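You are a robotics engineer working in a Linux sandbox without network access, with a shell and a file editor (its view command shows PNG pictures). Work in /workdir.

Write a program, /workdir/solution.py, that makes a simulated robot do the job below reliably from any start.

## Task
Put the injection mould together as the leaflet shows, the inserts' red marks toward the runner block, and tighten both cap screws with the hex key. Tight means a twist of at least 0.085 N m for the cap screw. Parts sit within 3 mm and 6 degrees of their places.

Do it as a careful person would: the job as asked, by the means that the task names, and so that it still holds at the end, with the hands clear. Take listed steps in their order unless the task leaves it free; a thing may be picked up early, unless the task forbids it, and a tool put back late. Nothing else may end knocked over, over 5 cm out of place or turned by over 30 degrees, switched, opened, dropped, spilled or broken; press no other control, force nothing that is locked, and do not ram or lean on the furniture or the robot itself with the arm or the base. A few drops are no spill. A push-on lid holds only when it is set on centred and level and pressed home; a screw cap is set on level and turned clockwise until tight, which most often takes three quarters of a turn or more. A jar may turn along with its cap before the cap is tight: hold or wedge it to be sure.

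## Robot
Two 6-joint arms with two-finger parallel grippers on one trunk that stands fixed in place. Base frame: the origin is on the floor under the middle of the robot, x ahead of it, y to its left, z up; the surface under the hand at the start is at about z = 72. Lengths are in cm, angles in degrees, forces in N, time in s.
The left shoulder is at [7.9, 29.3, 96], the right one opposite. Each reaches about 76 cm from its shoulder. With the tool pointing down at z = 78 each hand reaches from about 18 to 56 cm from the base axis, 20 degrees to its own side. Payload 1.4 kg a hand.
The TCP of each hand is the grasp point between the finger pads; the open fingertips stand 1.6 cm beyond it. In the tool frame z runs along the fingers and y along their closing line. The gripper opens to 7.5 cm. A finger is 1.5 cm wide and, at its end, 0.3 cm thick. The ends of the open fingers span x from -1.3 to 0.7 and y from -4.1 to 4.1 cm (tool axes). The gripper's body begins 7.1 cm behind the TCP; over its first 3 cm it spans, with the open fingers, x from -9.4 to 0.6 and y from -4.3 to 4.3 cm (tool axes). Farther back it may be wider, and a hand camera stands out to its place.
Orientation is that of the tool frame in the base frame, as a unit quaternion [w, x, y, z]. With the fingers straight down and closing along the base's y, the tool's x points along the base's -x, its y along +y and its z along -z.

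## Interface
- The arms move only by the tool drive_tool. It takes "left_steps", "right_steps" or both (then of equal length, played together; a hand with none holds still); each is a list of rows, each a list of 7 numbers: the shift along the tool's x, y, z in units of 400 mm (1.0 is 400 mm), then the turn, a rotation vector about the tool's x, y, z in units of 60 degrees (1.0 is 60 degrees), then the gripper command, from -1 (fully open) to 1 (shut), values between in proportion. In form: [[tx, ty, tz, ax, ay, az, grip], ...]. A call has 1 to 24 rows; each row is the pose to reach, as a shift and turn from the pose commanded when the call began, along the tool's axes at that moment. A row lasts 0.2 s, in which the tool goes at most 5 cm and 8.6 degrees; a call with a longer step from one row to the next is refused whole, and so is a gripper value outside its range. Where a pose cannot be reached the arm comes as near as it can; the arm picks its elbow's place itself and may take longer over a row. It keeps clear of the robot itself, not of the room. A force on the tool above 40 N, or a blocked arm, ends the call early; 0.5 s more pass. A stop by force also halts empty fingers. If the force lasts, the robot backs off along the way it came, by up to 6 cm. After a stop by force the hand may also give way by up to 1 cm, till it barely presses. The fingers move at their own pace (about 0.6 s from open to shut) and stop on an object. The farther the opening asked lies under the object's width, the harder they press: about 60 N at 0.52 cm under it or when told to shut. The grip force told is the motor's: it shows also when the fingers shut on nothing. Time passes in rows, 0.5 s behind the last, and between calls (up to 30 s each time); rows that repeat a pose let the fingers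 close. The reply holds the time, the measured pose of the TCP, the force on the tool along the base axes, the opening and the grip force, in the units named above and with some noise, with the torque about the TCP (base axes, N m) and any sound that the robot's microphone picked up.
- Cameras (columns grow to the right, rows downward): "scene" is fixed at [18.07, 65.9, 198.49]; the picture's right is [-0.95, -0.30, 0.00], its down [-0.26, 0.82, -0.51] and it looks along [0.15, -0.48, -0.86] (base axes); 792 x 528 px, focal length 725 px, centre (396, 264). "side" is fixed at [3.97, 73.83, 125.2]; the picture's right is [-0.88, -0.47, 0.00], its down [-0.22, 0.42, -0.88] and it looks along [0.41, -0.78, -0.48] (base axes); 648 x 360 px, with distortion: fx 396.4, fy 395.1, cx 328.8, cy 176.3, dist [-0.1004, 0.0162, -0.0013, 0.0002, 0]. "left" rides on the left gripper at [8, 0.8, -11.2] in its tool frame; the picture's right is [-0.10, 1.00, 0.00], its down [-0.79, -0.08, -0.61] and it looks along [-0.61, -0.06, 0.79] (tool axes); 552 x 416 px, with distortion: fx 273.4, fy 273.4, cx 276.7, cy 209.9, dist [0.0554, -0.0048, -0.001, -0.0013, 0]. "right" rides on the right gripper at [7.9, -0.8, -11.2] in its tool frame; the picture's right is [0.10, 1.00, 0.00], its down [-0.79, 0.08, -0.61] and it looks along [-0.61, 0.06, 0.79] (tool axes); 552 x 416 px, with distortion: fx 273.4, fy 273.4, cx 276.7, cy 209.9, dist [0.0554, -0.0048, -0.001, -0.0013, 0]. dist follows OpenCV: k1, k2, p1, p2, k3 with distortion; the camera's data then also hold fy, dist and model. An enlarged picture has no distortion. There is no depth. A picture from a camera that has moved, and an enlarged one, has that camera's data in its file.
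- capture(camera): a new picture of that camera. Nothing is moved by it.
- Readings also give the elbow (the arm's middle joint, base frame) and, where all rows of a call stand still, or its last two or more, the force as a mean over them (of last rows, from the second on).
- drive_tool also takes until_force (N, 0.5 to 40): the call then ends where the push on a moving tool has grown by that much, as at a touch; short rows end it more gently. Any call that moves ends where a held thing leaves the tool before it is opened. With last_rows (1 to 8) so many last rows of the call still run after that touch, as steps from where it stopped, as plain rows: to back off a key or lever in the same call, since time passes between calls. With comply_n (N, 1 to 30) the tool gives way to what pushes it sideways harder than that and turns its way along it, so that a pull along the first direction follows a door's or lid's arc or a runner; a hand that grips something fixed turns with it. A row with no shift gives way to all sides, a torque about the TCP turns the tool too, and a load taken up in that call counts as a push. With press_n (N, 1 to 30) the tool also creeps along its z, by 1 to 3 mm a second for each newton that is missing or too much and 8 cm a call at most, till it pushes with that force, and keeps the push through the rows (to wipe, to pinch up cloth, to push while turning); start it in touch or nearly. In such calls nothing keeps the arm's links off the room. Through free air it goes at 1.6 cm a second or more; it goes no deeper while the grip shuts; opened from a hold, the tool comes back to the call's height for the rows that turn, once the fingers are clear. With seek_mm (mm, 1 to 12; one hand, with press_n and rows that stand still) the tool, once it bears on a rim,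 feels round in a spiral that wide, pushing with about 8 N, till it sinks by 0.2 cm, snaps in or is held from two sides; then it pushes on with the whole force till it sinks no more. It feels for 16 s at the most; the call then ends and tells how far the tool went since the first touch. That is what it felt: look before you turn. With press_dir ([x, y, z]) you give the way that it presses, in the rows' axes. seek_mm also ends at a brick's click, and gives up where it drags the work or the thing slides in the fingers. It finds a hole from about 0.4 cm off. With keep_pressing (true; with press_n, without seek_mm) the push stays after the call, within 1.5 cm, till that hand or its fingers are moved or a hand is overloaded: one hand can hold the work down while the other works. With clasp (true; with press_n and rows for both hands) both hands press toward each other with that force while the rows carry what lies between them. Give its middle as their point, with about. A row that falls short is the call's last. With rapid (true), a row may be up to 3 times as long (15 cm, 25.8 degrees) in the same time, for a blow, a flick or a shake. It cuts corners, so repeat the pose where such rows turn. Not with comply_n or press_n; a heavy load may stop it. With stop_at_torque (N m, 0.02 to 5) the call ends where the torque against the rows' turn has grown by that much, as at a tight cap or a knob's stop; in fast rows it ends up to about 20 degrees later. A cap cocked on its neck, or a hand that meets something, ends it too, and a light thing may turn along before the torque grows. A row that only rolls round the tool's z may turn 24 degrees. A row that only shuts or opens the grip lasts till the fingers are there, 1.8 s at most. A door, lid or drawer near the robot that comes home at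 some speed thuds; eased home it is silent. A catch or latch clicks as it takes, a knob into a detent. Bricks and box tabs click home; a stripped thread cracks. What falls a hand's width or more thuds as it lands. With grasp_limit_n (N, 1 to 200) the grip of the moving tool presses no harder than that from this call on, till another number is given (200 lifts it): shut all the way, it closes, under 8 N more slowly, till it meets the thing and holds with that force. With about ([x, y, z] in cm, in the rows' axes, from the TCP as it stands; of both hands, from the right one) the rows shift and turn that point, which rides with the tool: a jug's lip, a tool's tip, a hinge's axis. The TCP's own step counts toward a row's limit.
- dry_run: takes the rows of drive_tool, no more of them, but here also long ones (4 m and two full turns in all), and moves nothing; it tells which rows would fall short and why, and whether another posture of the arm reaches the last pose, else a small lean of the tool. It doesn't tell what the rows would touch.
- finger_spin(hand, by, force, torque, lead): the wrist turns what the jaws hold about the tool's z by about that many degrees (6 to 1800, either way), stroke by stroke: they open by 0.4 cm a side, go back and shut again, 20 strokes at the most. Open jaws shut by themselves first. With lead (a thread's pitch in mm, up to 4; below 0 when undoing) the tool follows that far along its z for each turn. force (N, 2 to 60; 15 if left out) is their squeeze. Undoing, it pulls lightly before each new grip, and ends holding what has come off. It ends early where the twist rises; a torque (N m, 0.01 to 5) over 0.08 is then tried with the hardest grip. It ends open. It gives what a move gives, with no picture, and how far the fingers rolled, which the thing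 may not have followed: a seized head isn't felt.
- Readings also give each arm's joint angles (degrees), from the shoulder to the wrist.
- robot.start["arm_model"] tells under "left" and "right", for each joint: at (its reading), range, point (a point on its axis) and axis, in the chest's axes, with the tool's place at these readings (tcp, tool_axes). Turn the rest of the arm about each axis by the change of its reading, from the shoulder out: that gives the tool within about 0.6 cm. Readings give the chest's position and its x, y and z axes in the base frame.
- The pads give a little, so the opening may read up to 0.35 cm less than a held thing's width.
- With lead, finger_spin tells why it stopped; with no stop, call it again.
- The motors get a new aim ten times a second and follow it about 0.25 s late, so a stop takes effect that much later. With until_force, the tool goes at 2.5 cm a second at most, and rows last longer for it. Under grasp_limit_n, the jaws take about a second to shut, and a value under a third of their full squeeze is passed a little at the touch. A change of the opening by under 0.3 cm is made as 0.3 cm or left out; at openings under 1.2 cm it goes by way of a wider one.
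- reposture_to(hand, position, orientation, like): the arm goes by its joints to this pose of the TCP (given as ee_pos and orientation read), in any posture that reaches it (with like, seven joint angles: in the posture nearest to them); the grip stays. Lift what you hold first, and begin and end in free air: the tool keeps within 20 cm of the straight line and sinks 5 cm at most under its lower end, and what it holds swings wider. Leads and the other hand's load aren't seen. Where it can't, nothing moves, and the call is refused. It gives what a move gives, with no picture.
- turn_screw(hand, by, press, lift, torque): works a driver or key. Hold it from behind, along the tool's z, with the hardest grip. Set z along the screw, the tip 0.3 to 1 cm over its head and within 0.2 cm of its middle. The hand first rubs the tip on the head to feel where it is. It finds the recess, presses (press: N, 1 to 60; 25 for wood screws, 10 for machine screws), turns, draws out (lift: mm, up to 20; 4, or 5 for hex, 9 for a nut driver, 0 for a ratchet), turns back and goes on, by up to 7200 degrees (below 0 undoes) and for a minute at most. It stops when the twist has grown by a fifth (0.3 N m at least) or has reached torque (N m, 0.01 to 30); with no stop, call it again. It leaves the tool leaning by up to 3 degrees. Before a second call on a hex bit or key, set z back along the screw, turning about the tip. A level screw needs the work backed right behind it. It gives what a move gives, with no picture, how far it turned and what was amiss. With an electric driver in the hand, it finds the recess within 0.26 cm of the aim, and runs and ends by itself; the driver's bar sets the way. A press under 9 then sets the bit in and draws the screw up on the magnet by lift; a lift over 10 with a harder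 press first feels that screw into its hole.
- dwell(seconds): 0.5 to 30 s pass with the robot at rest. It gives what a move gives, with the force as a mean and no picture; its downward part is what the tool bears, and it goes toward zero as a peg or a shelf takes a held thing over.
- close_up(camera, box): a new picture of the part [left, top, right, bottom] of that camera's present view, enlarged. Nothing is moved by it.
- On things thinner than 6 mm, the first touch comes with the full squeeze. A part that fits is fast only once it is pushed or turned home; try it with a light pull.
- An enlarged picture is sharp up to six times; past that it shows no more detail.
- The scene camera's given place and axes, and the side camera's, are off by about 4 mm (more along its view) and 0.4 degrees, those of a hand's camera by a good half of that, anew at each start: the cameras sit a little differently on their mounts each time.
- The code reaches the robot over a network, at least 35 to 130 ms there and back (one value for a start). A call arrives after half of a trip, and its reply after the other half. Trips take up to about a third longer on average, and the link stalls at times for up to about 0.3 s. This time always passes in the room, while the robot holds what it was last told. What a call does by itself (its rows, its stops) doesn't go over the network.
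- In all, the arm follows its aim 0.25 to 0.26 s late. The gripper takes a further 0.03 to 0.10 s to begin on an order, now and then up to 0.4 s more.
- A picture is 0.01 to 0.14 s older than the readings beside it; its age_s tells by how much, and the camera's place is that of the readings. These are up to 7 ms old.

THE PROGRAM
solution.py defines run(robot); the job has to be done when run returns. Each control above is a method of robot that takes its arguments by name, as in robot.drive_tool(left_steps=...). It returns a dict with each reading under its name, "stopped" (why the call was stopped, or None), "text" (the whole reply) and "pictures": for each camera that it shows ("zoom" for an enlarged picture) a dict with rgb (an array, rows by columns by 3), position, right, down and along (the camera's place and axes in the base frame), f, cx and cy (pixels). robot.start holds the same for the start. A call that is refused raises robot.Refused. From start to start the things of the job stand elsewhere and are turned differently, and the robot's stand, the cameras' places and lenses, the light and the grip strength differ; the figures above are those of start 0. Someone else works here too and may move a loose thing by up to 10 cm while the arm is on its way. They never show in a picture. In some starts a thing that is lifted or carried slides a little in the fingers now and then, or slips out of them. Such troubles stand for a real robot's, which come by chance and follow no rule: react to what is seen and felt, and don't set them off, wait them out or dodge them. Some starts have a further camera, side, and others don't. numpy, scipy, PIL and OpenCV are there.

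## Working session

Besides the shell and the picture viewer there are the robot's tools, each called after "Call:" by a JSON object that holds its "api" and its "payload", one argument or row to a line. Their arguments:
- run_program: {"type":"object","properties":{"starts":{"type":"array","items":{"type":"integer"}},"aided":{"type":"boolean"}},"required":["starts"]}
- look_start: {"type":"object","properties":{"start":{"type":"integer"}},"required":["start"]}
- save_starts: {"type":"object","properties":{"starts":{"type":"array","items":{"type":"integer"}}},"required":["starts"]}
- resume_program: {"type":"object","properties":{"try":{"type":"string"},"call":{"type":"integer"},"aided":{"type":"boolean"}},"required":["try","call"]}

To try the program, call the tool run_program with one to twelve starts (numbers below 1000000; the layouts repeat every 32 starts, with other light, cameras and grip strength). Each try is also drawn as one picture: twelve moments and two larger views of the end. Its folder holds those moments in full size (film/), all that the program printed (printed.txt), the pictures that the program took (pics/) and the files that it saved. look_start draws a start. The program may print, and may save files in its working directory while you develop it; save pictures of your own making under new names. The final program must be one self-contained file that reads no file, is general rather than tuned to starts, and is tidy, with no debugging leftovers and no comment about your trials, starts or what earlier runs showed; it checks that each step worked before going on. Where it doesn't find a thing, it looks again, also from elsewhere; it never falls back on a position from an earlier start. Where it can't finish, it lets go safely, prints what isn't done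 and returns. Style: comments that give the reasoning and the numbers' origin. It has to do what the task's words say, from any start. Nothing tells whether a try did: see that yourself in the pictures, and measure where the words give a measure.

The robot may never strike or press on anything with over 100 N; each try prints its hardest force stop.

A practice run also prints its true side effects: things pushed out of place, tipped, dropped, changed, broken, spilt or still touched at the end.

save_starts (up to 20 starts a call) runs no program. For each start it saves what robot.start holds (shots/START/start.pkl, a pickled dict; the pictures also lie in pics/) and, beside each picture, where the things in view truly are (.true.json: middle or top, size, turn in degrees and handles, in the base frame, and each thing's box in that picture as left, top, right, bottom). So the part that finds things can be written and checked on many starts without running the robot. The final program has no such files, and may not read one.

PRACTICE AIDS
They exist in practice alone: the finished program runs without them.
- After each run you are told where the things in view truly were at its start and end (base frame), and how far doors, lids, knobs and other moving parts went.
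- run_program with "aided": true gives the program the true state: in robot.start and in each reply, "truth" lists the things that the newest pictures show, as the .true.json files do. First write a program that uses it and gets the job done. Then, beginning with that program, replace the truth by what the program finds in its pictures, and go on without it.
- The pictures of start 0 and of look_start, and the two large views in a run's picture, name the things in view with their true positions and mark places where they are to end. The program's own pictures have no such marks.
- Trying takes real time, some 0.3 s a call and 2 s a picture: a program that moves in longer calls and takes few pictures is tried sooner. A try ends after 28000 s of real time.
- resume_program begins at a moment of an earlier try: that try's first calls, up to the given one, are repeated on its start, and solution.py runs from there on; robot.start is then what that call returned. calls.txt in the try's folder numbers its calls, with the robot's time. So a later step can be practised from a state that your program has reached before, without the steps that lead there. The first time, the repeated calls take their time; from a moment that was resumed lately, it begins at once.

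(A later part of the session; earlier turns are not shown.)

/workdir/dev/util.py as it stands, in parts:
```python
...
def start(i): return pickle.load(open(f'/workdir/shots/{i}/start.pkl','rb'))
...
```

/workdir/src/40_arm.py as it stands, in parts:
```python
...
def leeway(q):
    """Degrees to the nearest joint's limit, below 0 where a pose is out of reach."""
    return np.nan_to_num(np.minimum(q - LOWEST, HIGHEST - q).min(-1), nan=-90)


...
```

```bash
cd /workdir && cat solution.py dev/rec.py dev/lib.py dev/util.py dev/sh.py dev/t_plan.py dev/par.py; cat p
```

```text
import sys; sys.path.insert(0,'/workdir/dev')
import rec;from rec import *
rec.trace('take','fit_in','lay_down','line_up','dip','press_down','let_go','watch');from rec import *
def run(robot):
    b,O=aided_bench(robot);fix_parts(b)
    steps=[(BRASS,shift(0,0,.4),1.2),(RUNNER,pose(rot(90*Z),(0,0,1.6)),2.2)]+[(INSERT,pose(rot(90*s*Z),(0,3.6*s,1.6)),1.2) for s in(-1,1)]+[(CORE,shift(*h,2.8),1.0) for h in CORE_HOLES]+[(PILLAR,shift(*h,.4),2.4) for h in PILLAR_HOLES]+[(PLATE,shift(0,0,4),2.0),(BUSH,shift(0,0,4),1.4),(RING,shift(0,0,5.4),1.4)]
    try:
      for kind,goal,guide in steps:
        t=b.arms[0].reply['time'];t=max(a.reply['time'] for a in b.arms)
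        part=[p for p in b.parts if p.kind is kind and not p.fitted][0];s=''
        while not part.fitted:
            move=plan_moves(b,part,goal)[0];s+=move.arm.name[0]
            take(b,part,move)
            if move.last: fit_in(b,move,guide)
            else: lay_down(b,move)
        print(kind.name,s,round(move.arm.reply['time']-t),part.T[:3,3])
    except Setback as e: print('SETBACK',e)
    finally: pickle.dump(MOVES,open('moves.pkl','wb'))
# dev: helpers for experiments on the robot
from lib import *
import os
def truth_origin(robot):
    b=[t for t in robot.start['truth'] if t['name']=='brass sprue pin'][0]['centre'];return np.array([b[0]-2,b[1]-25.1,72.8])
_n=[0]
def snap(view,tag,extra=()):
    os.makedirs('dbg',exist_ok=True);_n[0]+=1
    im=draw(view,list(getattr(view,'outlines',[]))+list(extra));cv2.putText(im,f'{_n[0]} {tag}',(4,410),0,.45,(0,255,0),1,cv2.LINE_AA)
    cv2.imwrite(f'dbg/{_n[0]:04d}_{tag.split()[0]}.jpg',im)
def travel(arm,T,lift=0):
    q=arm.joints(T);assert leeway(q)>0,q
    return arm.follow(np.linspace(arm.q,q,int(np.abs(q-arm.q).max()/4)+2)[1:])
def begin(robot):
    b=Bench(robot);O=truth_origin(robot)
    for a in b.arms: a.base=shift(-O)
    for a in b.arms: travel(a,shift(-O)@pose(rot(-20*a.side*Z)@DOWN,(27,30*a.side,94)));print('mount',b.measure_mount(a),twist(a.mount))
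    return b,O
from t_plan import truth_parts,KINDS
_log=open('log.txt','w',buffering=1) if '/runs/' in os.getcwd() else sys.stdout
def log(*a): print(*a,file=_log)
def instrument(bench):
    """snap every fitted picture; log jerks"""
    import rec
    look,track=bench.look,bench.track
    def look2(arm,*a,**k):
        p=arm.tool()@shift(0,0,2);v=look(arm,*a,**k);v.look_outlines=getattr(v,'outlines',[]);v.outlines=[]
        n=sum(len(o.uv) for o in v.look_outlines);g=sum(o.good.sum() for o in v.look_outlines if hasattr(o,'good'))
        log(f'  look {arm.name} t={arm.reply["time"]} ok={v.located} {g}/{n}',twist(inv(p)@arm.tool()@shift(0,0,2)))
        if not a: snap(v,f'look {v.located}',v.look_outlines)
        return v
    def track2(view,part,doubt):
        T=part.T;ok=track(view,part,doubt);d=twist(inv(T)@part.T)
        snap(view,f'track {part.kind.name} {ok} {part.match:.2f}',getattr(view,'look_outlines',[]))
        log(f'  track #{_n[0]} {part.kind.name} {ok} {part.match:.2f}/{part.seen}',d);return ok
    bench.look,bench.track=look2,track2
    for a in bench.arms:
        def wrap_(a):
            jerk=a.jerk
            def j(change):
                q=a.q;jerk(change);log('    jerk',change,'->',a.q-q)
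            a.jerk=j
            follow=a.follow
            def f(path,**k):
                q=a.q;r=follow(path,**k);path=np.array(list(path));t=a.tool(path[-1])
                MOVES.append((a.name,a.held.kind.name if a.held else None,q,path,a.q,a.sag(a.q)))
                log('    follow',len(path),path[-1]-q,'err',a.q-path[-1],'tip',(a.tool()[:3,3]-t[:3,3]),a.reply['stopped'] or '');return r
            a.follow=f
        wrap_(a)
def aided_bench(robot):
    b=Bench(robot);O=truth_origin(robot)
    for a in b.arms: a.base=shift(-O)
    b.parts=truth_parts(robot.start['truth'],O);instrument(b)
    for a in b.arms: b.park(a)
    for a in b.arms: log('mount',b.measure_mount(a),twist(a.mount));b.look(a)
    return b,O

MOVES=[]
def trace(*names):
    import lib
    for n in names:
        def w(fn,n):
            def g(*a,**k):
                log('>',n,*[x.kind.name for x in a if isinstance(x,Part)]);r=fn(*a,**k)
                arm=[x for x in a if isinstance(x,Arm)]
                if arm and arm[0].held is not None: T=arm[0].tool()@arm[0].grasp;log('<',n,T[:3,3],rotvec(swing(Z,T[:3,2]))[:2],round(heading(T[:3,0]),1),arm[0].reply[arm[0].name+'_force'],'t',arm[0].reply['time'])
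                return r
            return g
        f=w(getattr(lib,n),n);setattr(lib,n,f);globals()[n]=f
def fix_parts(b):
    for p in b.parts:
        if p.kind is BRASS: p.T=shift(2,25.1,.4)
        if p.kind is PILLAR: p.T=shift(*min(PILLAR_RACK_HOLES,key=lambda h:abs(h[1]-p.T[1,3])),.4)
        if p.kind is BUSH: p.T=shift(-7.5,-30.5,1.17)
# dev: load the source parts as one module
import glob,sys,pickle,json,time
sys.path.insert(0,'/workdir/dev')
for _f in sorted(glob.glob('/workdir/src/*.py')):
    exec(compile(open(_f).read(),_f,'exec'),globals())
from util import sheet,plot,origin,truth,start
np.set_printoptions(precision=2,suppress=True,linewidth=170)
def draw(view,outlines=None,k=1,gamma=0.8):
    im=(255*(view.rgb[:,:,::-1]/255.)**gamma).astype(np.uint8).copy()
    if k!=1: im=cv2.resize(im,None,fx=k,fy=k,interpolation=cv2.INTER_CUBIC)
    for o in (outlines if outlines is not None else getattr(view,'outlines',[])):
        o.locate();good=getattr(o,'good',np.ones(len(o.uv),bool))
        for p,g in zip(o.uv,good): cv2.circle(im,tuple(np.round(((p+.5)*k-.5)*16).astype(int)),14,(0,255,255) if g else (0,0,255),-1,cv2.LINE_AA,4)
    return im
def rectify(view,T,z,x,y,res=60):
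    xs=np.arange(x[0],x[1],1/res);ys=np.arange(y[0],y[1],1/res)
    P=np.stack(np.meshgrid(xs,ys),-1).reshape(-1,2);P=np.c_[P,np.full(len(P),z)]
    uv=view.project(at(T,P)).reshape(len(ys),len(xs),2).astype(np.float32)
    im=cv2.remap(view.rgb[:,:,::-1].copy(),uv[...,0],uv[...,1],cv2.INTER_CUBIC)
    for a in range(int(np.ceil(x[0])),int(x[1])+1):
        for b in range(int(np.ceil(y[0])),int(y[1])+1):
            p=(int(round((a-x[0])*res)),int(round((b-y[0])*res)));cv2.drawMarker(im,p,(0,0,255) if a and b else (255,0,0),cv2.MARKER_CROSS,5)
    return im
import json,glob,pickle,numpy as np,cv2
def start(i): return pickle.load(open(f'/workdir/shots/{i}/start.pkl','rb'))
def truth(i):
    seen={}
    for f in glob.glob(f'/workdir/shots/{i}/pics/*.true.json'):
        for t in json.load(open(f))['things']: seen[(t['name'],tuple(t['centre']))]=t
    return list(seen.values())
def origin(i):
    b=[t for t in truth(i) if t['name']=='brass sprue pin'][0]['centre']
    return np.array([b[0]-2.0,b[1]-25.1,0])   # nominal bolster centre
def Kof(p): return np.array([[p['f'],0,p['cx']],[0,p.get('fy',p['f']),p['cy']],[0,0,1.]])
def Rof(p): return np.array([p['right'],p['down'],p['along']],float)
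def ray(p,uv):
    n=cv2.undistortPoints(np.float64(uv).reshape(-1,1,2),Kof(p),np.array(p.get('dist',[0.]*5),float)).reshape(-1,2)
    d=np.c_[n,np.ones(len(n))]@Rof(p); return d/np.linalg.norm(d,axis=1)[:,None]
def proj(p,X):
    c=(np.atleast_2d(X)-np.array(p['position']))@Rof(p).T
    return cv2.projectPoints(c,np.zeros(3),np.zeros(3),Kof(p),np.array(p.get('dist',[0.]*5),float))[0].reshape(-1,2)
def tri(rays):
    A=np.zeros((3,3));b=np.zeros(3)
    for o,d in rays:
        M=np.eye(3)-np.outer(d,d);A+=M;b+=M@o
    x=np.linalg.solve(A,b)
    return x,[round(float(np.linalg.norm(np.cross(x-o,d))),2) for o,d in rays]
def loadpic(path):
    p=json.load(open(path.replace('.png','.json'))); p['rgb']=cv2.imread(path)[:,:,::-1]; return p
def sheet(ims,cols,out='/tmp/a.png',scale=1):
    h=max(i.shape[0] for i in ims);w=max(i.shape[1] for i in ims)
    rows=-(-len(ims)//cols);S=np.zeros((rows*h,cols*w,3),np.uint8)
    for k,i in enumerate(ims): S[k//cols*h:k//cols*h+i.shape[0],k%cols*w:k%cols*w+i.shape[1]]=i
    if scale!=1: S=cv2.resize(S,None,fx=scale,fy=scale,interpolation=cv2.INTER_AREA)
    cv2.imwrite(out,S)
COL=[(200,0,0),(0,0,220),(0,150,0),(0,140,255),(160,0,160),(120,120,0),(0,0,0),(128,128,128)]
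def plot(series,title='',w=520,h=330,dots=True):
    im=np.full((h,w,3),255,np.uint8)
    X=np.concatenate([np.asarray(s[0],float) for s in series]);Y=np.concatenate([np.asarray(s[1],float) for s in series])
    x0,x1,y0,y1=X.min(),X.max()+1e-9,Y.min(),Y.max()+1e-9
    f=lambda x,y:(int(45+(x-x0)/(x1-x0)*(w-55)),int(h-22-(y-y0)/(y1-y0)*(h-42)))
    def ticks(a,b):
        s=10**np.floor(np.log10((b-a)/3));s*=[m for m in(1,2,5,10) if (b-a)/(s*m)<8][0];return np.arange(np.ceil(a/s)*s,b,s)
    for t in ticks(x0,x1): cv2.line(im,f(t,y0),f(t,y1),(225,)*3);cv2.putText(im,'%g'%round(t,4),(f(t,y0)[0]-8,h-6),0,0.38,(0,0,0))
    for t in ticks(y0,y1): cv2.line(im,f(x0,t),f(x1,t),(225,)*3);cv2.putText(im,'%g'%round(t,4),(2,f(x0,t)[1]+4),0,0.38,(0,0,0))
    for k,s in enumerate(series):
        P=[f(x,y) for x,y in zip(s[0],s[1])]
        if len(s)<3: cv2.polylines(im,[np.array(P)],False,COL[k%8],1,cv2.LINE_AA)
        if dots: [cv2.circle(im,p,2,COL[k%8],-1) for p in P]
    cv2.putText(im,title,(50,13),0,0.45,(0,0,0));return im
import sys,glob,cv2
from util import sheet
d=sys.argv[1];fs=sorted(glob.glob(f'/workdir/runs/{d}/dbg/*.jpg'))
ids=[]
for a in sys.argv[2:]:
    if '-' in a: x,y=a.split('-');ids+=range(int(x),int(y)+1)
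    else: ids.append(int(a))
ims=[cv2.imread(f) for i in ids for f in fs if f.split('/')[-1].startswith('%04d'%i)]
sheet(ims,3 if len(ims)>4 else 2,scale=1 if len(ims)<=6 else .85)
from lib import *
class R:
    def __init__(s,i): s.start=start(i)
KINDS={k.name:k for k in(BRASS,CORE,PILLAR,RUNNER,INSERT,PLATE,SCREW,BUSH,RING)}
def truth_parts(tr,O):
    out=[]
    for t in tr:
        if t['name'] not in KINDS: continue
        k=KINDS[t['name']];Rm=rot(t['yaw']*Z)
        if k is PLATE: Rm=Rm@rot(90*Z)
        if t['tilt']>45: Rm=Rm@rot(90*Y)
        c=np.array(t['centre'])-O
        out.append(Part(k,pose(Rm,c)@shift(-k.middle)))
    return out
if __name__=='__main__':
  for i in (0,1,9,15,18,21,23,26):
    b=Bench(R(i));O=origin(i)+[0,0,72.8]
    for a in b.arms: a.base=shift(-O)
    b.parts=truth_parts(truth(i),O);get=lambda k:[p for p in b.parts if p.kind is k]
    steps=[(get(BRASS)[0],shift(0,0,.4)),(get(RUNNER)[0],pose(rot(90*Z),(0,0,1.6)))]+[(p,pose(rot(90*s*Z),(0,3.6*s,1.6))) for p,s in zip(get(INSERT),(-1,1))]+[(p,shift(*h,2.8)) for p,h in zip(get(CORE),CORE_HOLES)]+[(p,shift(*h,.4)) for p,h in zip(get(PILLAR),PILLAR_HOLES)]+[(get(PLATE)[0],shift(0,0,4))]+[(p,shift(*h,3.8)) for p,h in zip(get(SCREW),SCREW_HOLES)]+[(get(BUSH)[0],shift(0,0,4)),(get(RING)[0],shift(0,0,5.4))]
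    s=f'{i} {O[:2]} ';t=time.time()
    for p,g in steps:
        m=plan_moves(b,p,g);s+=p.kind.name.split()[0]+':'+('NONE' if m is None else '>'.join(x.arm.name[0]+str(round(angle_between(-Z,x.grasp.G[:3,2]))) for x in m))+' ';p.T=g
    print(s,round(time.time()-t,1))
from lib import *
from scipy.optimize import least_squares
def parfit(views,T0s,make,P,firm=None,cam=None,rounds=4,first=50,names=None):
    """views: list of View; T0s: body pose per view; make(P)->Shape; each view's body pose is free"""
    P=dict(P);names=names or list(P);Ts=list(T0s)
    for it in range(rounds):
        sh=make(P);rows=[]
        for i,v in enumerate(views):
            b=Body(sh,Ts[i],weights(2,2,2,4,4,4) if firm is None else firm)
            if it==0 and first:
                d,sc=best_shift(v,[Outline(v,b,[])],first);b.T=shift(v.T[:3,:2]@d/v.scale(b.T[:3,3]))@b.T
            fit(v,[b],None,reach=14 if it==0 else 6);Ts[i]=b.T
            o=v.outlines[0];o.search(8 if it<2 else 3);gaps,tr=o.residuals(4 if it<2 else 1.2);_,Jb=o.slopes()
            eye=at(inv(b.T),v.T[:3,3]);E0=sh.seen_from(eye)
            idx=np.array([np.abs(E0[:,:3]-e[:3]).sum(1).argmin() for e in o.edges]);Jp=[]
            for n in names:
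                Q=dict(P);Q[n]+=1e-5;E1=make(Q).seen_from(eye)
                if len(E1)!=len(E0): Q[n]-=2e-5;E1=make(Q).seen_from(eye);sg=-1
                else: sg=1
                Jp.append(((E1[idx,:3]-E0[idx,:3])*sg/1e-5*Jb[:,:3]).sum(1))
            rows.append((np.array(Jp).T,Jb,gaps,tr,b))
        H=np.eye(len(names))*1.;g=np.zeros(len(names))
        for Jp,Jb,gaps,tr,b in rows:
            A=(Jb.T*tr)@Jb+b.firm;Bm=(Jp.T*tr)@Jb;H+=(Jp.T*tr)@Jp-Bm@np.linalg.solve(A,Bm.T);g+=(Jp.T*tr)@gaps-Bm@np.linalg.solve(A,(Jb.T*tr)@gaps)
        d=np.linalg.solve(H,g);sd=np.sqrt(np.diag(np.linalg.inv(H)))
        for n,x in zip(names,d): P[n]+=x
    print({n:'%.3f+-%.3f'%(P[n],s) for n,s in zip(names,sd)},[round(r[4].match,2) for r in rows])
    return P,Ts
def logs(run,tag):
    out=[]
    for f in sorted(glob.glob(f'/workdir/runs/{run}_start*/log.pkl')):
        s=int(f.split('start')[1].split('/')[0]);out+=[(s,View(l[2]),l) for l in pickle.load(open(f,'rb')) if l[0]==tag]
    return out
def tpose(s,name,k=0):
    t=sorted([t for t in truth(s) if t['name']==name],key=lambda t:t['centre'][0])[k]
    return pose(rot(t['yaw']*Z),np.array(t['centre'])-[0,0,t['size'][2]/2])
def parfit2(views,model,P,prior,reaches=(20,12,8,5,4,3,3),quiet=False):
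    """model(P,i)->(Shape,T); prior: name->sigma (names not listed stay fixed)"""
    P0=dict(P);P=dict(P);names=list(prior)
    for reach in reaches:
        H=np.diag([1/prior[n]**2 for n in names]);g=H@np.array([P0[n]-P[n] for n in names]);ms=[]
        for i,v in enumerate(views):
            sh,T=model(P,i);b=Body(sh,T);o=Outline(v,b,[]);v.outlines=[o]
            if not len(o.edges): continue
            o.search(reach);gaps,tr=o.residuals(max(1,reach*.4));o.good=(np.abs(gaps)<1.3)&(tr>.25);ms.append(round(o.good.mean(),2))
            eye=at(inv(T),v.T[:3,3]);E0=sh.seen_from(eye);idx=np.array([np.abs(E0[:,:3]-e[:3]).sum(1).argmin() for e in o.edges]);J=[]
            u0=v.project(at(T,E0[idx,:3]))
            for n in names:
                for e in(1e-4,-1e-4):
                    Q=dict(P);Q[n]+=e;s1,T1=model(Q,i);E1=s1.seen_from(at(inv(T1),v.T[:3,3]))
                    if len(E1)==len(E0): break
                J.append(((v.project(at(T1,E1[idx,:3]))-u0)*o.direction).sum(1)/e)
            J=np.array(J).T;H+=(J.T*tr)@J;g+=(J.T*tr)@gaps
        d=np.linalg.solve(H,g);sd=np.sqrt(np.diag(np.linalg.inv(H)))
        for n,x in zip(names,d): P[n]+=x
    if not quiet: print(' '.join('%s=%.3f(%.3f)'%(n,P[n],s) for n,s in zip(names,sd)));print('match',[float(m) for m in ms])
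    return P
#!/bin/bash
# run a dev script with the dev folder importable
export PYTHONPATH=/workdir/dev:$PYTHONPATH
exec python3 "$@"
```

View /workdir/start0/pics/000_scene.png

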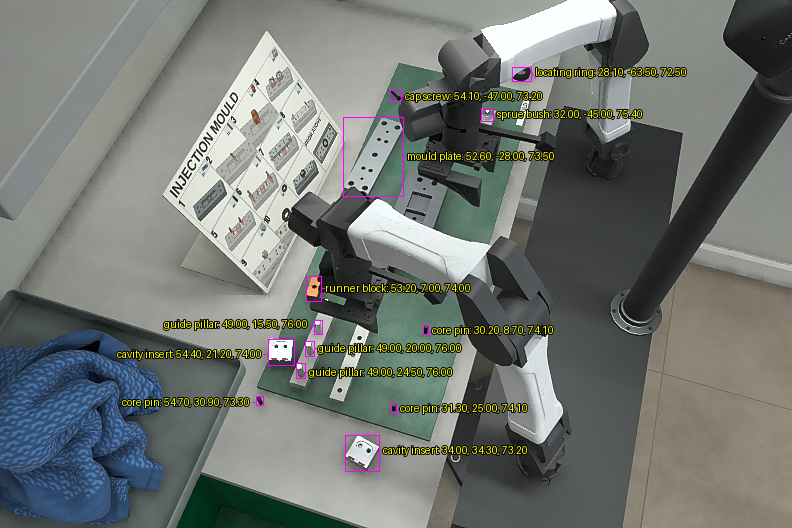

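```bash
cd /workdir && cat dev/lag3.py && ./p dev/lag3.py 013; ls runs; for s in 23 6 7 10 0 20; do echo == $s; cat runs/013_start$s/printed.txt; done
```

```text
from lib import *
import sys
M=[m for r in sys.argv[1:] for f in glob.glob(f'/workdir/runs/{r}_start*/moves.pkl') for m in pickle.load(open(f,'rb'))]
def robust(A,y):
    w=np.ones(len(y))
    for _ in range(10):
        c=np.linalg.lstsq(A*w[:,None],y*w,rcond=None)[0];r=y-A@c;w=1/np.sqrt(1+(r/.4)**2)
    return c,1.48*np.median(np.abs(r))
SOFT=np.array([.72,.72,.72,5.7,5.7,5.7])
W={'runner block':1.8,'cavity insert':3.2,'guide pillar':.5,'mould plate':11.5,'locating ring':1.05,'sprue bush':.6}
def give(q,masses):
    F=links(1,q);g=np.zeros(6)
    for link,place,w in masses:
        p=at(F[link],place)
        for j in range(min(link+1,6)): g[j]-=w*np.cross(F[j][:3,JOINT_AXES[j]],p-F[j][:3,3])[2]/100*SOFT[j]
    return g
OWN=[(2,(8,0,4),10),(3,(2,0,-4),4),(6,(-3,0,-12),9)]
for j in (1,2,3,4,5):
    L=[m for m in M if len(m[3])<12 and abs(m[3][-1][j]-m[2][j])>(1.3 if j<4 else .3) and np.abs(m[4]-m[3][-1]).max()<2.5]
    s=np.array([np.sign(m[3][-1][j]-m[2][j]) for m in L]);own=np.array([give(m[4],OWN)[j] for m in L]);held=np.array([give(m[4],[(6,(0,0,1.8),W.get(m[1],0))])[j] for m in L])
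    ff=np.array([m[6][j] if len(m)>6 else s_*FRICTION[j]+(m[5][j] if np.ndim(m[5]) else 0) for m,s_ in zip(L,s)])
    need=ff-np.array([m[4][j]-m[3][-1][j] for m in L])
    c,sd=robust(np.c_[s,s*np.abs(own+held),-own,-held],need);print(j,len(L),'F0,load,own,held',c.round(3),'sd',round(sd,2),'own range',own.min().round(1),own.max().round(1))
1 160 F0,load,own,held [0.63 0.21 0.05 0.96] sd 0.19 own range 2.6 7.4
2 182 F0,load,own,held [ 1.1  -0.01  0.03  0.76] sd 0.4 own range 2.0 3.4
3 250 F0,load,own,held [1.51 0.06 0.07 0.77] sd 0.29 own range -2.0 3.5
4 71 F0,load,own,held [1.15 0.15 0.01 0.52] sd 0.16 own range -1.1 1.2
5 66 F0,load,own,held [ 1.06 -2.15  1.22  1.41] sd 0.17 own range -0.0 0.0
003_start7
004_start7
005_start2
006_start20
006_start7
007_start20
007_start7
008_start7
009_start10
009_start20
010_start0
010_start10
011_start23
011_start6
012_start10
012_start23
012_start6
012_start7
013_start0
013_start10
013_start20
013_start23
013_start6
013_start7
== 23
brass sprue pin l 41 [-0.01  0.01  0.48]
SETBACK the runner block doesn't go in
== 6
brass sprue pin l 42 [-0.    0.    0.48]
runner block l 59 [ 0.02 -0.03  1.59]
cavity insert rr 75 [-0.03 -3.59  1.64]
SETBACK the left arm can't reach there
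== 7
brass sprue pin l 46 [0.03 0.   0.48]
runner block r 49 [ 0.   -0.03  1.56]
cavity insert lr 75 [-0.02 -3.63  1.62]
cavity insert lr 88 [-0.03  3.56  1.61]
core pin l 43 [ 0.83 -4.32  2.62]
core pin l 46 [0.83 4.3  2.63]
SETBACK the left arm can't reach there
== 10
brass sprue pin l 50 [ 0.03 -0.01  0.49]
SETBACK the runner block doesn't go in
== 0
brass sprue pin r 50 [-0.03 -0.01  0.48]
SETBACK the runner block isn't where it was
== 20
brass sprue pin l 40 [-0.02  0.    0.47]
runner block r 106 [ 0.02 -0.01  1.48]
cavity insert lr 83 [-0.01 -3.66  1.6 ]
cavity insert lr 80 [-0.02  3.56  1.62]
core pin r 34 [ 0.81 -4.35  2.67]
core pin l 51 [0.83 4.29 2.66]
core pin r 49 [-0.85 -4.36  2.58]
core pin l 43 [-0.85  4.3   2.57]
SETBACK the guide pillar has left the fingers
```

```bash
cd /workdir && awk '/> fit_in/{n++} n==2' runs/013_start23/log.txt | cut -c1-170 | grep -v '^  look' | head -90
```

```text
> fit_in
    follow 16 [-13.21  16.31 -34.29  17.9   -0.42  23.08] err [ 0.02  0.4  -0.07 -0.18  0.02 -0.68] tip [-0.    0.07 -0.28] 
> line_up
> watch
  track #29 runner block True 0.91/192 [-0.02  0.02 -0.03 -0.19  0.35  0.37]
< watch [0.02 0.14 4.48] [-0.35 -0.42] -90.8 [-0.3, 1.3, -1.4] t 79.1
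    jerk [ 0.    0.    0.   -0.49 -0.14  0.72] -> [ 0.1 -0.   0.  -0.8 -0.1  0.9]
> watch
  track #30 runner block True 0.91/191 [-0.01  0.03 -0.03 -0.19  0.2   0.32]
< watch [0.35 0.23 4.43] [-0.13 -1.04] -89.8 [-1.0, -1.3, -1.4] t 80.5
    jerk [ 0.    0.    0.    0.28 -0.   -0.22] -> [-0.   -0.02  0.07  0.19  0.   -0.4 ]
> watch
  track #31 runner block True 0.90/192 [-0.    0.03 -0.03 -0.18  0.09  0.32]
< watch [0.25 0.19 4.45] [-0.36 -0.81] -90.2 [1.5, 0.6, -0.8] t 81.7
< line_up [0.25 0.19 4.45] [-0.36 -0.81] -90.2 [1.5, 0.6, -0.8] t 81.7
> dip
< dip [-0.06 -0.04  3.65] [-1.04  0.21] -90.3 [-2.4, -2.6, 5.0] t 86.7
> watch
  track #32 runner block True 0.88/193 [ 0.    0.03 -0.03 -0.2  -0.06  0.32]
< watch [-0.03 -0.    3.7 ] [-1.07  0.07] -90.3 [-2.4, -2.6, 5.0] t 86.7
    follow 2 [-0.02 -1.29 -1.38  2.67 -0.    0.02] err [ 0.04  0.68  0.83 -0.71  0.01 -0.02] tip [-0.3  -0.17 -0.83] 
> line_up
> watch
  track #33 runner block True 0.87/194 [-0.01  0.03 -0.03 -0.17  0.24  0.35]
< watch [-0.37 -0.22  4.39] [-1.4   0.82] -90.3 [2.2, 2.7, -2.0] t 88.3
    follow 3 [-0.3  -1.07 -0.81  0.42  0.71  0.64] err [ 0.17  0.78  0.41 -0.13 -0.12 -0.14] tip [-0.37 -0.13 -0.72] 
    follow 2 [-0.15  0.24  0.77 -2.07  0.12  0.12] err [ 0.1   0.22  0.18 -0.36  0.1   0.07] tip [-0.07  0.07 -0.24] 
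> watch
  track #34 runner block True 0.88/194 [-0.01  0.02 -0.03 -0.2   0.17  0.33]
< watch [-0.01  0.21  3.98] [-0.02  0.14] -89.6 [0.5, 1.2, -1.2] t 91.5
    jerk [ 0.    0.    0.    0.1  -0.6  -0.36] -> [ 0.11 -0.02  0.04 -0.   -0.8  -0.5 ]
> watch
  track #35 runner block True 0.89/193 [ 0.01  0.03 -0.03 -0.19 -0.17  0.24]
< watch [0.14 0.01 3.94] [-1.02 -0.34] -90.3 [0.4, 1.1, -1.6] t 92.7
    jerk [0.   0.   0.   0.09 0.25 0.25] -> [ 0.04  0.02 -0.03  0.01  0.18  0.11]
> watch
  track #36 runner block True 0.92/194 [-0.02  0.03 -0.04 -0.19  0.31  0.31]
< watch [0.11 0.08 3.94] [-0.38 -0.25] -90.1 [0.3, 0.2, -1.7] t 93.9
    jerk [0.   0.   0.   0.13 0.   0.  ] -> [ 0.01  0.01 -0.   -0.01 -0.09 -0.  ]
> watch
  track #37 runner block True 0.93/194 [-0.02  0.03 -0.04 -0.19  0.32  0.3 ]
< watch [0.1  0.08 3.93] [-0.41 -0.25] -90.1 [-0.1, 0.5, -1.9] t 95.2
    jerk [0.   0.   0.   0.12 0.   0.11] -> [ 0.   -0.03  0.01  0.07 -0.   -0.  ]
> watch
  track #38 runner block True 0.93/192 [-0.02  0.03 -0.03 -0.19  0.47  0.37]
< watch [0.07 0.06 3.94] [-0.28 -0.18] -90.0 [0.2, 0.4, -1.2] t 96.4
< line_up [0.07 0.06 3.94] [-0.28 -0.18] -90.0 [0.2, 0.4, -1.2] t 96.4
> dip
< dip [-0.07 -0.17  2.68] [-1.08  0.48] -90.2 [-2.3, -1.9, -0.3] t 101.6
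> watch
  track #39 runner block True 0.93/170 [-0.   -0.07  0.05 -0.98  0.18  0.15]
< watch [-0.05 -0.12  2.81] [-1.34  1.12] -90.5 [-2.3, -1.9, -0.3] t 101.6
> press_down
< press_down [-0.08 -0.07  2.68] [ 0.08 -0.12] -89.9 [5.5, 3.7, 4.6] t 105.7
> watch
  track #40 runner block True 0.91/159 [-0.02 -0.04  0.03 -0.83  0.42  0.44]
< watch [-0.16 -0.17  2.68] [ 0.1  -0.05] -89.6 [5.5, 3.7, 4.6] t 105.7
> press_down
< press_down [-0.13 -0.14  2.65] [-0.22  0.29] -89.7 [-6.8, -4.2, 6.9] t 109.7
> watch
  track #41 runner block True 0.92/159 [-0.01 -0.06  0.05 -0.98  0.19  0.11]
< watch [-0.18 -0.17  2.7 ] [-0.4   0.46] -90.1 [-6.8, -4.2, 6.9] t 109.7
> press_down
< press_down [-0.24 -0.22  2.69] [-0.35  0.54] -90.0 [0.7, 0.6, 10.9] t 113.7
> watch
  track #42 runner block True 0.93/160 [-0.01 -0.07  0.06 -1.04  0.24  0.13]
< watch [-0.19 -0.17  2.71] [-0.26  0.54] -90.0 [0.7, 0.6, 10.9] t 113.7
    follow 4 [-0.04 -2.26 -2.    4.26 -0.    0.04] err [-0.02  0.86  0.28 -0.38  0.02  0.05] tip [-0.18 -0.15 -0.74] 
> line_up
> watch
  track #43 runner block True 0.86/192 [-0.    0.03 -0.03 -0.19  0.07  0.17]
< watch [-0.28 -0.31  4.36] [-0.81  0.23] -89.9 [0.7, 0.4, -2.2] t 115.9
    follow 3 [-0.12 -0.2  -2.39  1.95  0.55  0.03] err [-0.01  0.33  0.1  -0.17  0.04 -0.03] tip [-0.06 -0.04 -0.29] 
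    follow 2 [ 0.03  0.7   1.06 -2.03 -0.04  0.01] err [ 0.    0.48 -0.05 -0.15  0.05 -0.01] tip [-0.04 -0.01 -0.33] 
> watch
  track #44 runner block True 0.88/195 [-0.    0.03 -0.04 -0.18  0.07  0.16]
< watch [0.03 0.11 3.89] [-0.08  0.28] -89.8 [0.9, 0.5, -2.2] t 119.2
    follow 4 [-0.1  -1.44 -1.65  2.82 -0.09 -0.06] err [ 0.05  0.88  0.57 -0.43  0.07  0.07] tip [-0.33 -0.16 -0.86] 
    follow 1 [-0.03  0.13  0.63 -1.78 -0.07 -0.09] err [ 0.04 -0.07  0.5  -0.37  0.07  0.09] tip [-0.12 -0.03 -0.15] 
> watch
  track #45 runner block True 0.89/195 [-0.01  0.03 -0.04 -0.18  0.15  0.17]
< watch [0.04 0.11 4.23] [0.12 0.11] -89.8 [-1.6, -0.9, -0.5] t 122.5
    jerk [ 0.    0.    0.   -0.19 -0.21 -0.16] -> [ 0.03 -0.02  0.07 -0.32 -0.19 -0.1 ]
> watch
  track #46 runner block True 0.91/192 [-0.01  0.03 -0.03 -0.18  0.16  0.26]
< watch [0.16 0.12 4.21] [ 0.09 -0.17] -89.8 [1.3, 0.3, -0.8] t 123.7
< line_up [0.16 0.12 4.21] [ 0.09 -0.17] -89.8 [1.3, 0.3, -0.8] t 123.7
> dip
< dip [-0.15 -0.19  2.62] [-1.09  0.87] -90.0 [-1.2, -0.6, -0.5] t 128.7
> watch
```

```bash
cd /workdir && for s in 6 7; do tail -12 runs/013_start$s/log.txt | cut -c1-170; ./p - <<E
from lib import *
M=pickle.load(open('/workdir/runs/013_start$s/moves.pkl','rb'))
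for m in M[-3:]: print(m[0],m[4],leeway(m[4]))
E
done; cat start0/pics/000_left.json; ./p - <<E
from lib import *
s=start(0);print(s.keys());print([ (j['range']) for j in s['arm_model']['left']['joints']] if 'joints' in s['arm_model']['left'] else s['arm_model']['left'])
E
```

```text
    follow 4 [ 0.22 -1.7  -1.94  2.63 -0.63 -0.33] err [-0.01  1.31  1.84 -0.74 -0.17  0.13] tip [-0.56  0.65 -1.79] 
    follow 2 [-0.01 -1.14  0.78 -2.05  0.17 -0.1 ] err [-0.02  0.63  0.71  0.34 -0.18  0.  ] tip [-0.45  0.47 -0.75] 
> watch
  look left t=255.0 ok=True 218/240 [-0.06 -0.15 -0.    0.07  0.07  0.18]
  track #100 cavity insert True 0.95/375 [ 0.02 -0.    0.02 -0.07 -0.33 -0.02]
< watch [-0.51  3.94  2.88] [1.58 1.16] 89.9 [6.4, -8.2, -1.5] t 255.0
    follow 5 [ 0.33  2.17 -9.79  5.67 -0.08 -0.17] err [ 0.    1.73 -0.09  0.55 -0.01 -0.13] tip [-0.39  0.54 -1.34] 
    follow 2 [-0.03 -2.13  3.84 -3.91  0.01  0.16] err [ 0.01  0.29  1.79 -0.69 -0.02 -0.06] tip [-0.34  0.45 -0.95] 
> watch
  look left t=258.7 ok=True 250/310 [-0.12  0.08 -0.05 -0.27 -0.32 -0.02]
  track #101 cavity insert True 0.96/366 [-0.1   0.01 -0.08  0.24  0.77 -0.15]
< watch [0.11 3.38 2.83] [-0.35  0.93] 89.9 [-3.2, 4.3, -4.3] t 258.7
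left [-51.92  70.67  36.08  71.29   0.4  -38.8 ] 14.709268060700268
left [-51.58  74.58  26.2   77.52   0.31 -39.1 ] 7.199625431213498
left [-51.6   72.74  31.83  72.92   0.3  -39.  ] 12.832844970965834
> watch
  look left t=433.0 ok=True 309/398 [ 0.15  0.23 -0.49 -0.48  0.2   0.08]
  track #187 core pin True 0.69/54 [-0.01  0.02 -0.    0.23  0.19  0.  ]
  track #188 core pin True 0.65/51 [ 0.02  0.02 -0.06  0.37  0.39 -0.  ]
< watch [-0.55 -4.72  4.83] [-0.01  0.26] -164.8 [-5.8, 6.2, -1.4] t 433.0
    follow 3 [ 0.01  0.71 -4.93  4.06  0.21 -0.18] err [-0.04  1.43 -2.55  1.33 -0.02 -0.02] tip [ 0.   -0.07 -0.15] 
    follow 2 [ 0.02 -2.06  6.77 -4.92  0.02  0.04] err [ 0.03  1.83 -1.81  1.48 -0.1  -0.04] tip [-0.24  0.3  -0.86] 
> watch
  look left t=436.4 ok=True 255/371 [-0.18 -0.39  0.58  0.64 -0.22 -0.05]
  track #189 core pin True 0.67/21 [-0.02 -0.   -0.    0.01  0.35  0.  ]
  track #190 core pin True 0.78/32 [-0.01  0.    0.03  0.07 -0.13 -0.  ]
< watch [-1.04 -4.02  3.67] [1.88 1.33] -164.9 [6.1, -6.7, 1.2] t 436.4
left [ -48.61   72.39   29.9    78.61   -4.7  -110.5 ] 5.501257135274756
left [ -48.72   74.32   22.62   83.62   -4.31 -110.6 ] 2.3820989792874485
left [ -48.66   74.09   27.58   80.18   -4.39 -110.6 ] 5.397930065771192
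{"position": [27.91, 17.66, 106.24], "right": [0.1077, 0.9942, -0.0011], "down": [0.7789, -0.0836, 0.6215], "along": [0.6177, -0.0679, -0.7835], "f": 273.4, "cx": 276.7, "cy": 209.9, "fy": 273.4, "dist": [0.0554, -0.0048, -0.001, -0.0013, 0], "model": "radial", "age_s": 0.042}dict_keys(['stopped', 'text', 'time', 'left_ee_pos', 'left_orientation', 'left_force', 'left_ft_torque', 'left_opening', 'left_grip_force', 'left_joint angles', 'left_elbow', 'right_ee_pos', 'right_orientation', 'right_force', 'right_ft_torque', 'right_opening', 'right_grip_force', 'right_joint angles', 'right_elbow', 'chest position', 'chest axes', 'pictures', 'arm_model'])
{'at': [21.2, 20.67, 0.0, 86.63, 71.95, 90.12, 20.56], 'range': [[-148.0, 173.0], [-88.0, 118.0], [0.0, 0.0], [2.0, 175.0], [-88.0, 88.0], [2.0, 178.0], [-118.0, 118.0]], 'point': [[6.0, 30.0, -4.09], [7.86, 29.27, 0.0], [7.86, 29.27, 0.0], [16.55, 25.9, 24.7], [40.03, 16.8, 23.14], [43.8, 15.34, 15.79], [40.16, 16.76, 12.21]], 'axis': [[0.0, 0.0, -1.0], [0.3616, 0.9323, 0.0], [0.0, 0.0, 0.0], [0.3616, 0.9323, 0.0], [0.3616, 0.9323, 0.0], [0.9323, -0.3615, 0.0129], [-0.0128, 0.0027, 0.9999]], 'slides': [False, False, False, False, False, False, False], 'tcp': [35.93, 16.77, -0.95], 'tool_axes': [[-0.9999, 0.011, -0.0128], [0.0111, 0.9999, -0.0025], [0.0128, -0.0027, -0.9999]]}
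```

```bash
cd /workdir && grep -n 'track.*pillar' runs/013_start20/log.txt | cut -c1-150; ls runs/013_start20/pics | tail -5
```

```text
651:  track #186 guide pillar True 0.70/171 [ 0.02  0.03 -0.02  0.11 -0.21 -0.03]
653:  track #187 guide pillar True 0.70/169 [-0.   -0.05 -0.02  0.03 -0.06  0.  ]
655:  track #188 guide pillar True 0.80/168 [ 0.05 -0.05 -0.01  0.03 -0.28  0.  ]
657:  track #189 guide pillar True 0.78/168 [ 0.02  0.   -0.01 -0.02 -0.06 -0.  ]
659:  track #190 guide pillar True 0.80/169 [-0.04 -0.04  0.02 -0.6   0.15  0.1 ]
666:  track #192 guide pillar True 0.72/130 [-0.04 -0.03  0.02 -0.26  0.65  0.04]
667:  track #193 guide pillar True 0.64/135 [-0.14 -0.02  0.12 -0.49 -0.34  0.21]
673:  track #194 guide pillar True 0.71/130 [-0.02 -0.02  0.02 -0.21  0.55  0.04]
674:  track #195 guide pillar True 0.69/134 [-0.16 -0.01  0.16 -0.42 -0.84  0.18]
679:  track #196 guide pillar True 0.73/130 [-0.01 -0.02  0.01 -0.3   0.18  0.05]
680:  track #197 guide pillar True 0.76/133 [-0.13 -0.02  0.13 -0.43 -0.57  0.18]
685:  track #198 guide pillar True 0.69/132 [-0.03 -0.02  0.01 -0.33  0.5   0.06]
686:  track #199 guide pillar True 0.66/137 [-0.18 -0.01  0.16 -0.47 -0.75  0.2 ]
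691:  track #200 guide pillar True 0.63/120 [-0.01 -0.02  0.01 -0.19  0.24  0.03]
692:  track #201 guide pillar True 0.72/123 [-0.05 -0.02  0.04 -0.4   0.27  0.17]
698:  track #202 guide pillar True 0.60/131 [-0.03 -0.02  0.02 -0.19  0.7   0.03]
699:  track #203 guide pillar True 0.63/137 [-0.16 -0.01  0.15 -0.4  -0.62  0.17]
704:  track #204 guide pillar True 0.73/130 [-0.03 -0.01  0.01 -0.18  0.48  0.03]
705:  track #205 guide pillar True 0.70/132 [-0.18 -0.    0.16 -0.3  -0.74  0.13]
710:  track #206 guide pillar True 0.73/130 [-0.03 -0.01  0.01 -0.17  0.5   0.03]
711:  track #207 guide pillar True 0.67/137 [-0.17 -0.    0.15 -0.34 -0.73  0.15]
718:  track #208 guide pillar True 0.69/88 [ 0.06 -0.01  0.05 -0.13 -0.53  0.02]
719:  track #209 guide pillar True 0.69/93 [-0.39  0.01  0.06  0.11  7.26 -0.05]
725:  track #210 guide pillar False 0.28/58 [0. 0. 0. 0. 0. 0.]
726:  track #211 guide pillar False 0.43/54 [0. 0. 0. 0. 0. 0.]
477_zoom.png
479_zoom.json
479_zoom.png
481_zoom.json
481_zoom.png
```

```bash
cd /workdir && ./p dev/sh.py 013_start20 186 188 192 193 208 210; ls runs/013_start20/pics | tail -30 | tr '\n' ' '
```

```text
449_zoom.json 449_zoom.png 451_zoom.json 451_zoom.png 453_zoom.json 453_zoom.png 456_zoom.json 456_zoom.png 460_left.json 460_left.png 461_zoom.json 461_zoom.png 464_zoom.json 464_zoom.png 466_zoom.json 466_zoom.png 468_zoom.json 468_zoom.png 470_zoom.json 470_zoom.png 473_zoom.json 473_zoom.png 475_zoom.json 475_zoom.png 477_zoom.json 477_zoom.png 479_zoom.json 479_zoom.png 481_zoom.json 481_zoom.png 
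```

View /tmp/a.png

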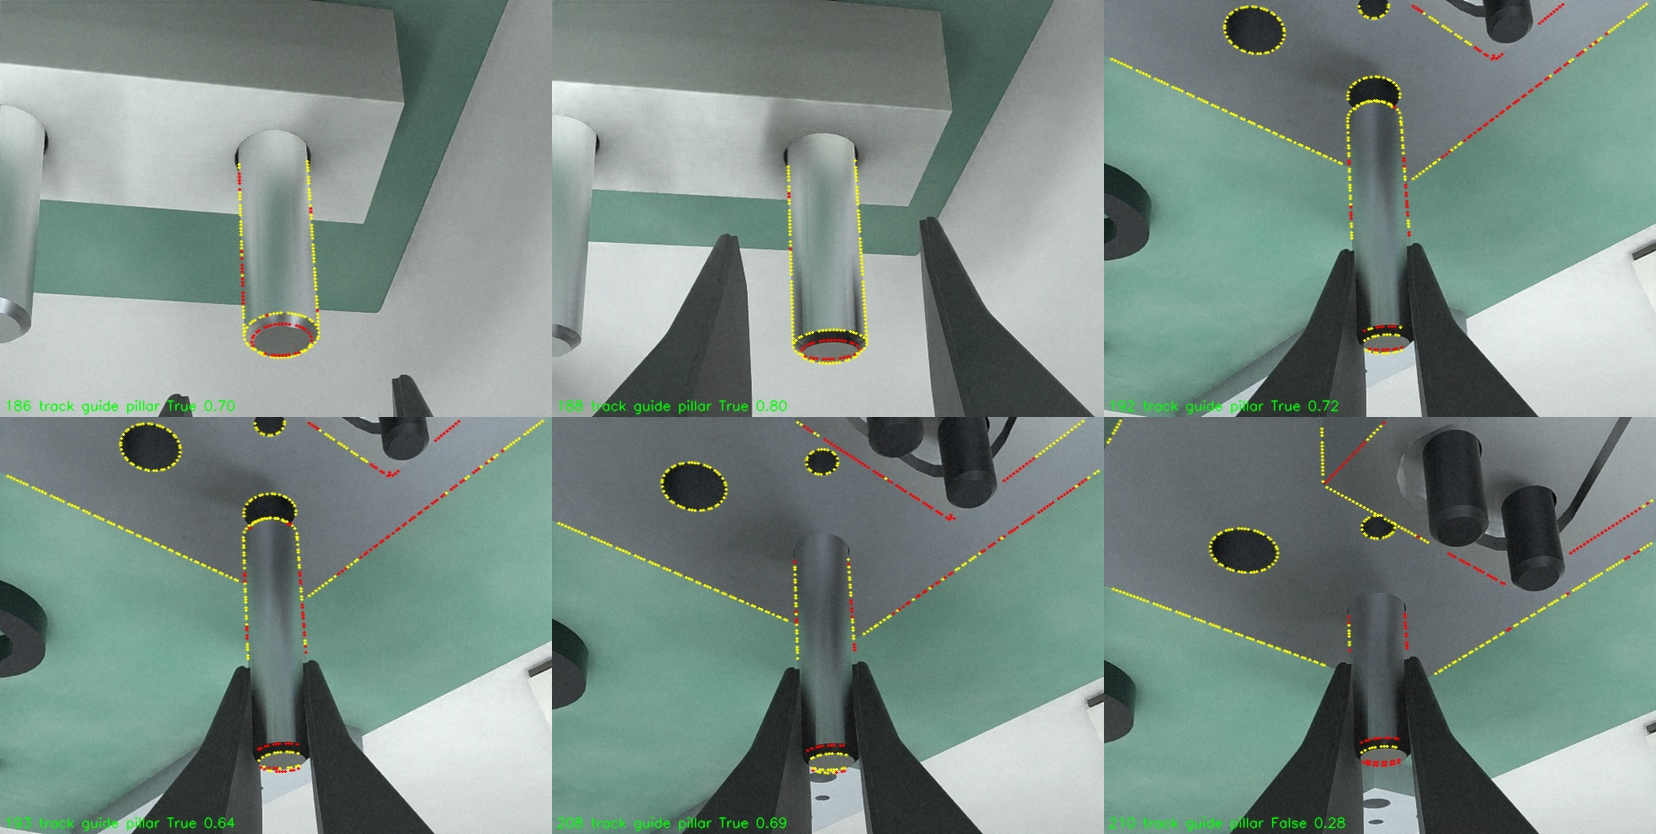

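```bash
cd /workdir && ls pics runs/003_start7 runs/004_start7 /tmp/*.png | head -60; ls runs/003_start7/pics | head -40
```

```text
/tmp/a.png
/tmp/b.png
/tmp/leaf.png
/tmp/m0.png
/tmp/m1.png
/tmp/m2.png
/tmp/m3.png

pics:

runs/003_start7:
pics

runs/004_start7:
base.png
calls.txt
film
film.png
leaf_0.png
leaf_1.png
leaf_2.png
leaf_3.png
leaf_4.png
leaf_5.png
leaf_6.png
leaf_7.png
leaf_8.png
leaf_all.png
pics
printed.txt
racks.png
solution.py
000_left.json
000_left.png
000_right.json
000_right.png
000_scene.json
000_scene.png
000_side.json
000_side.png
```

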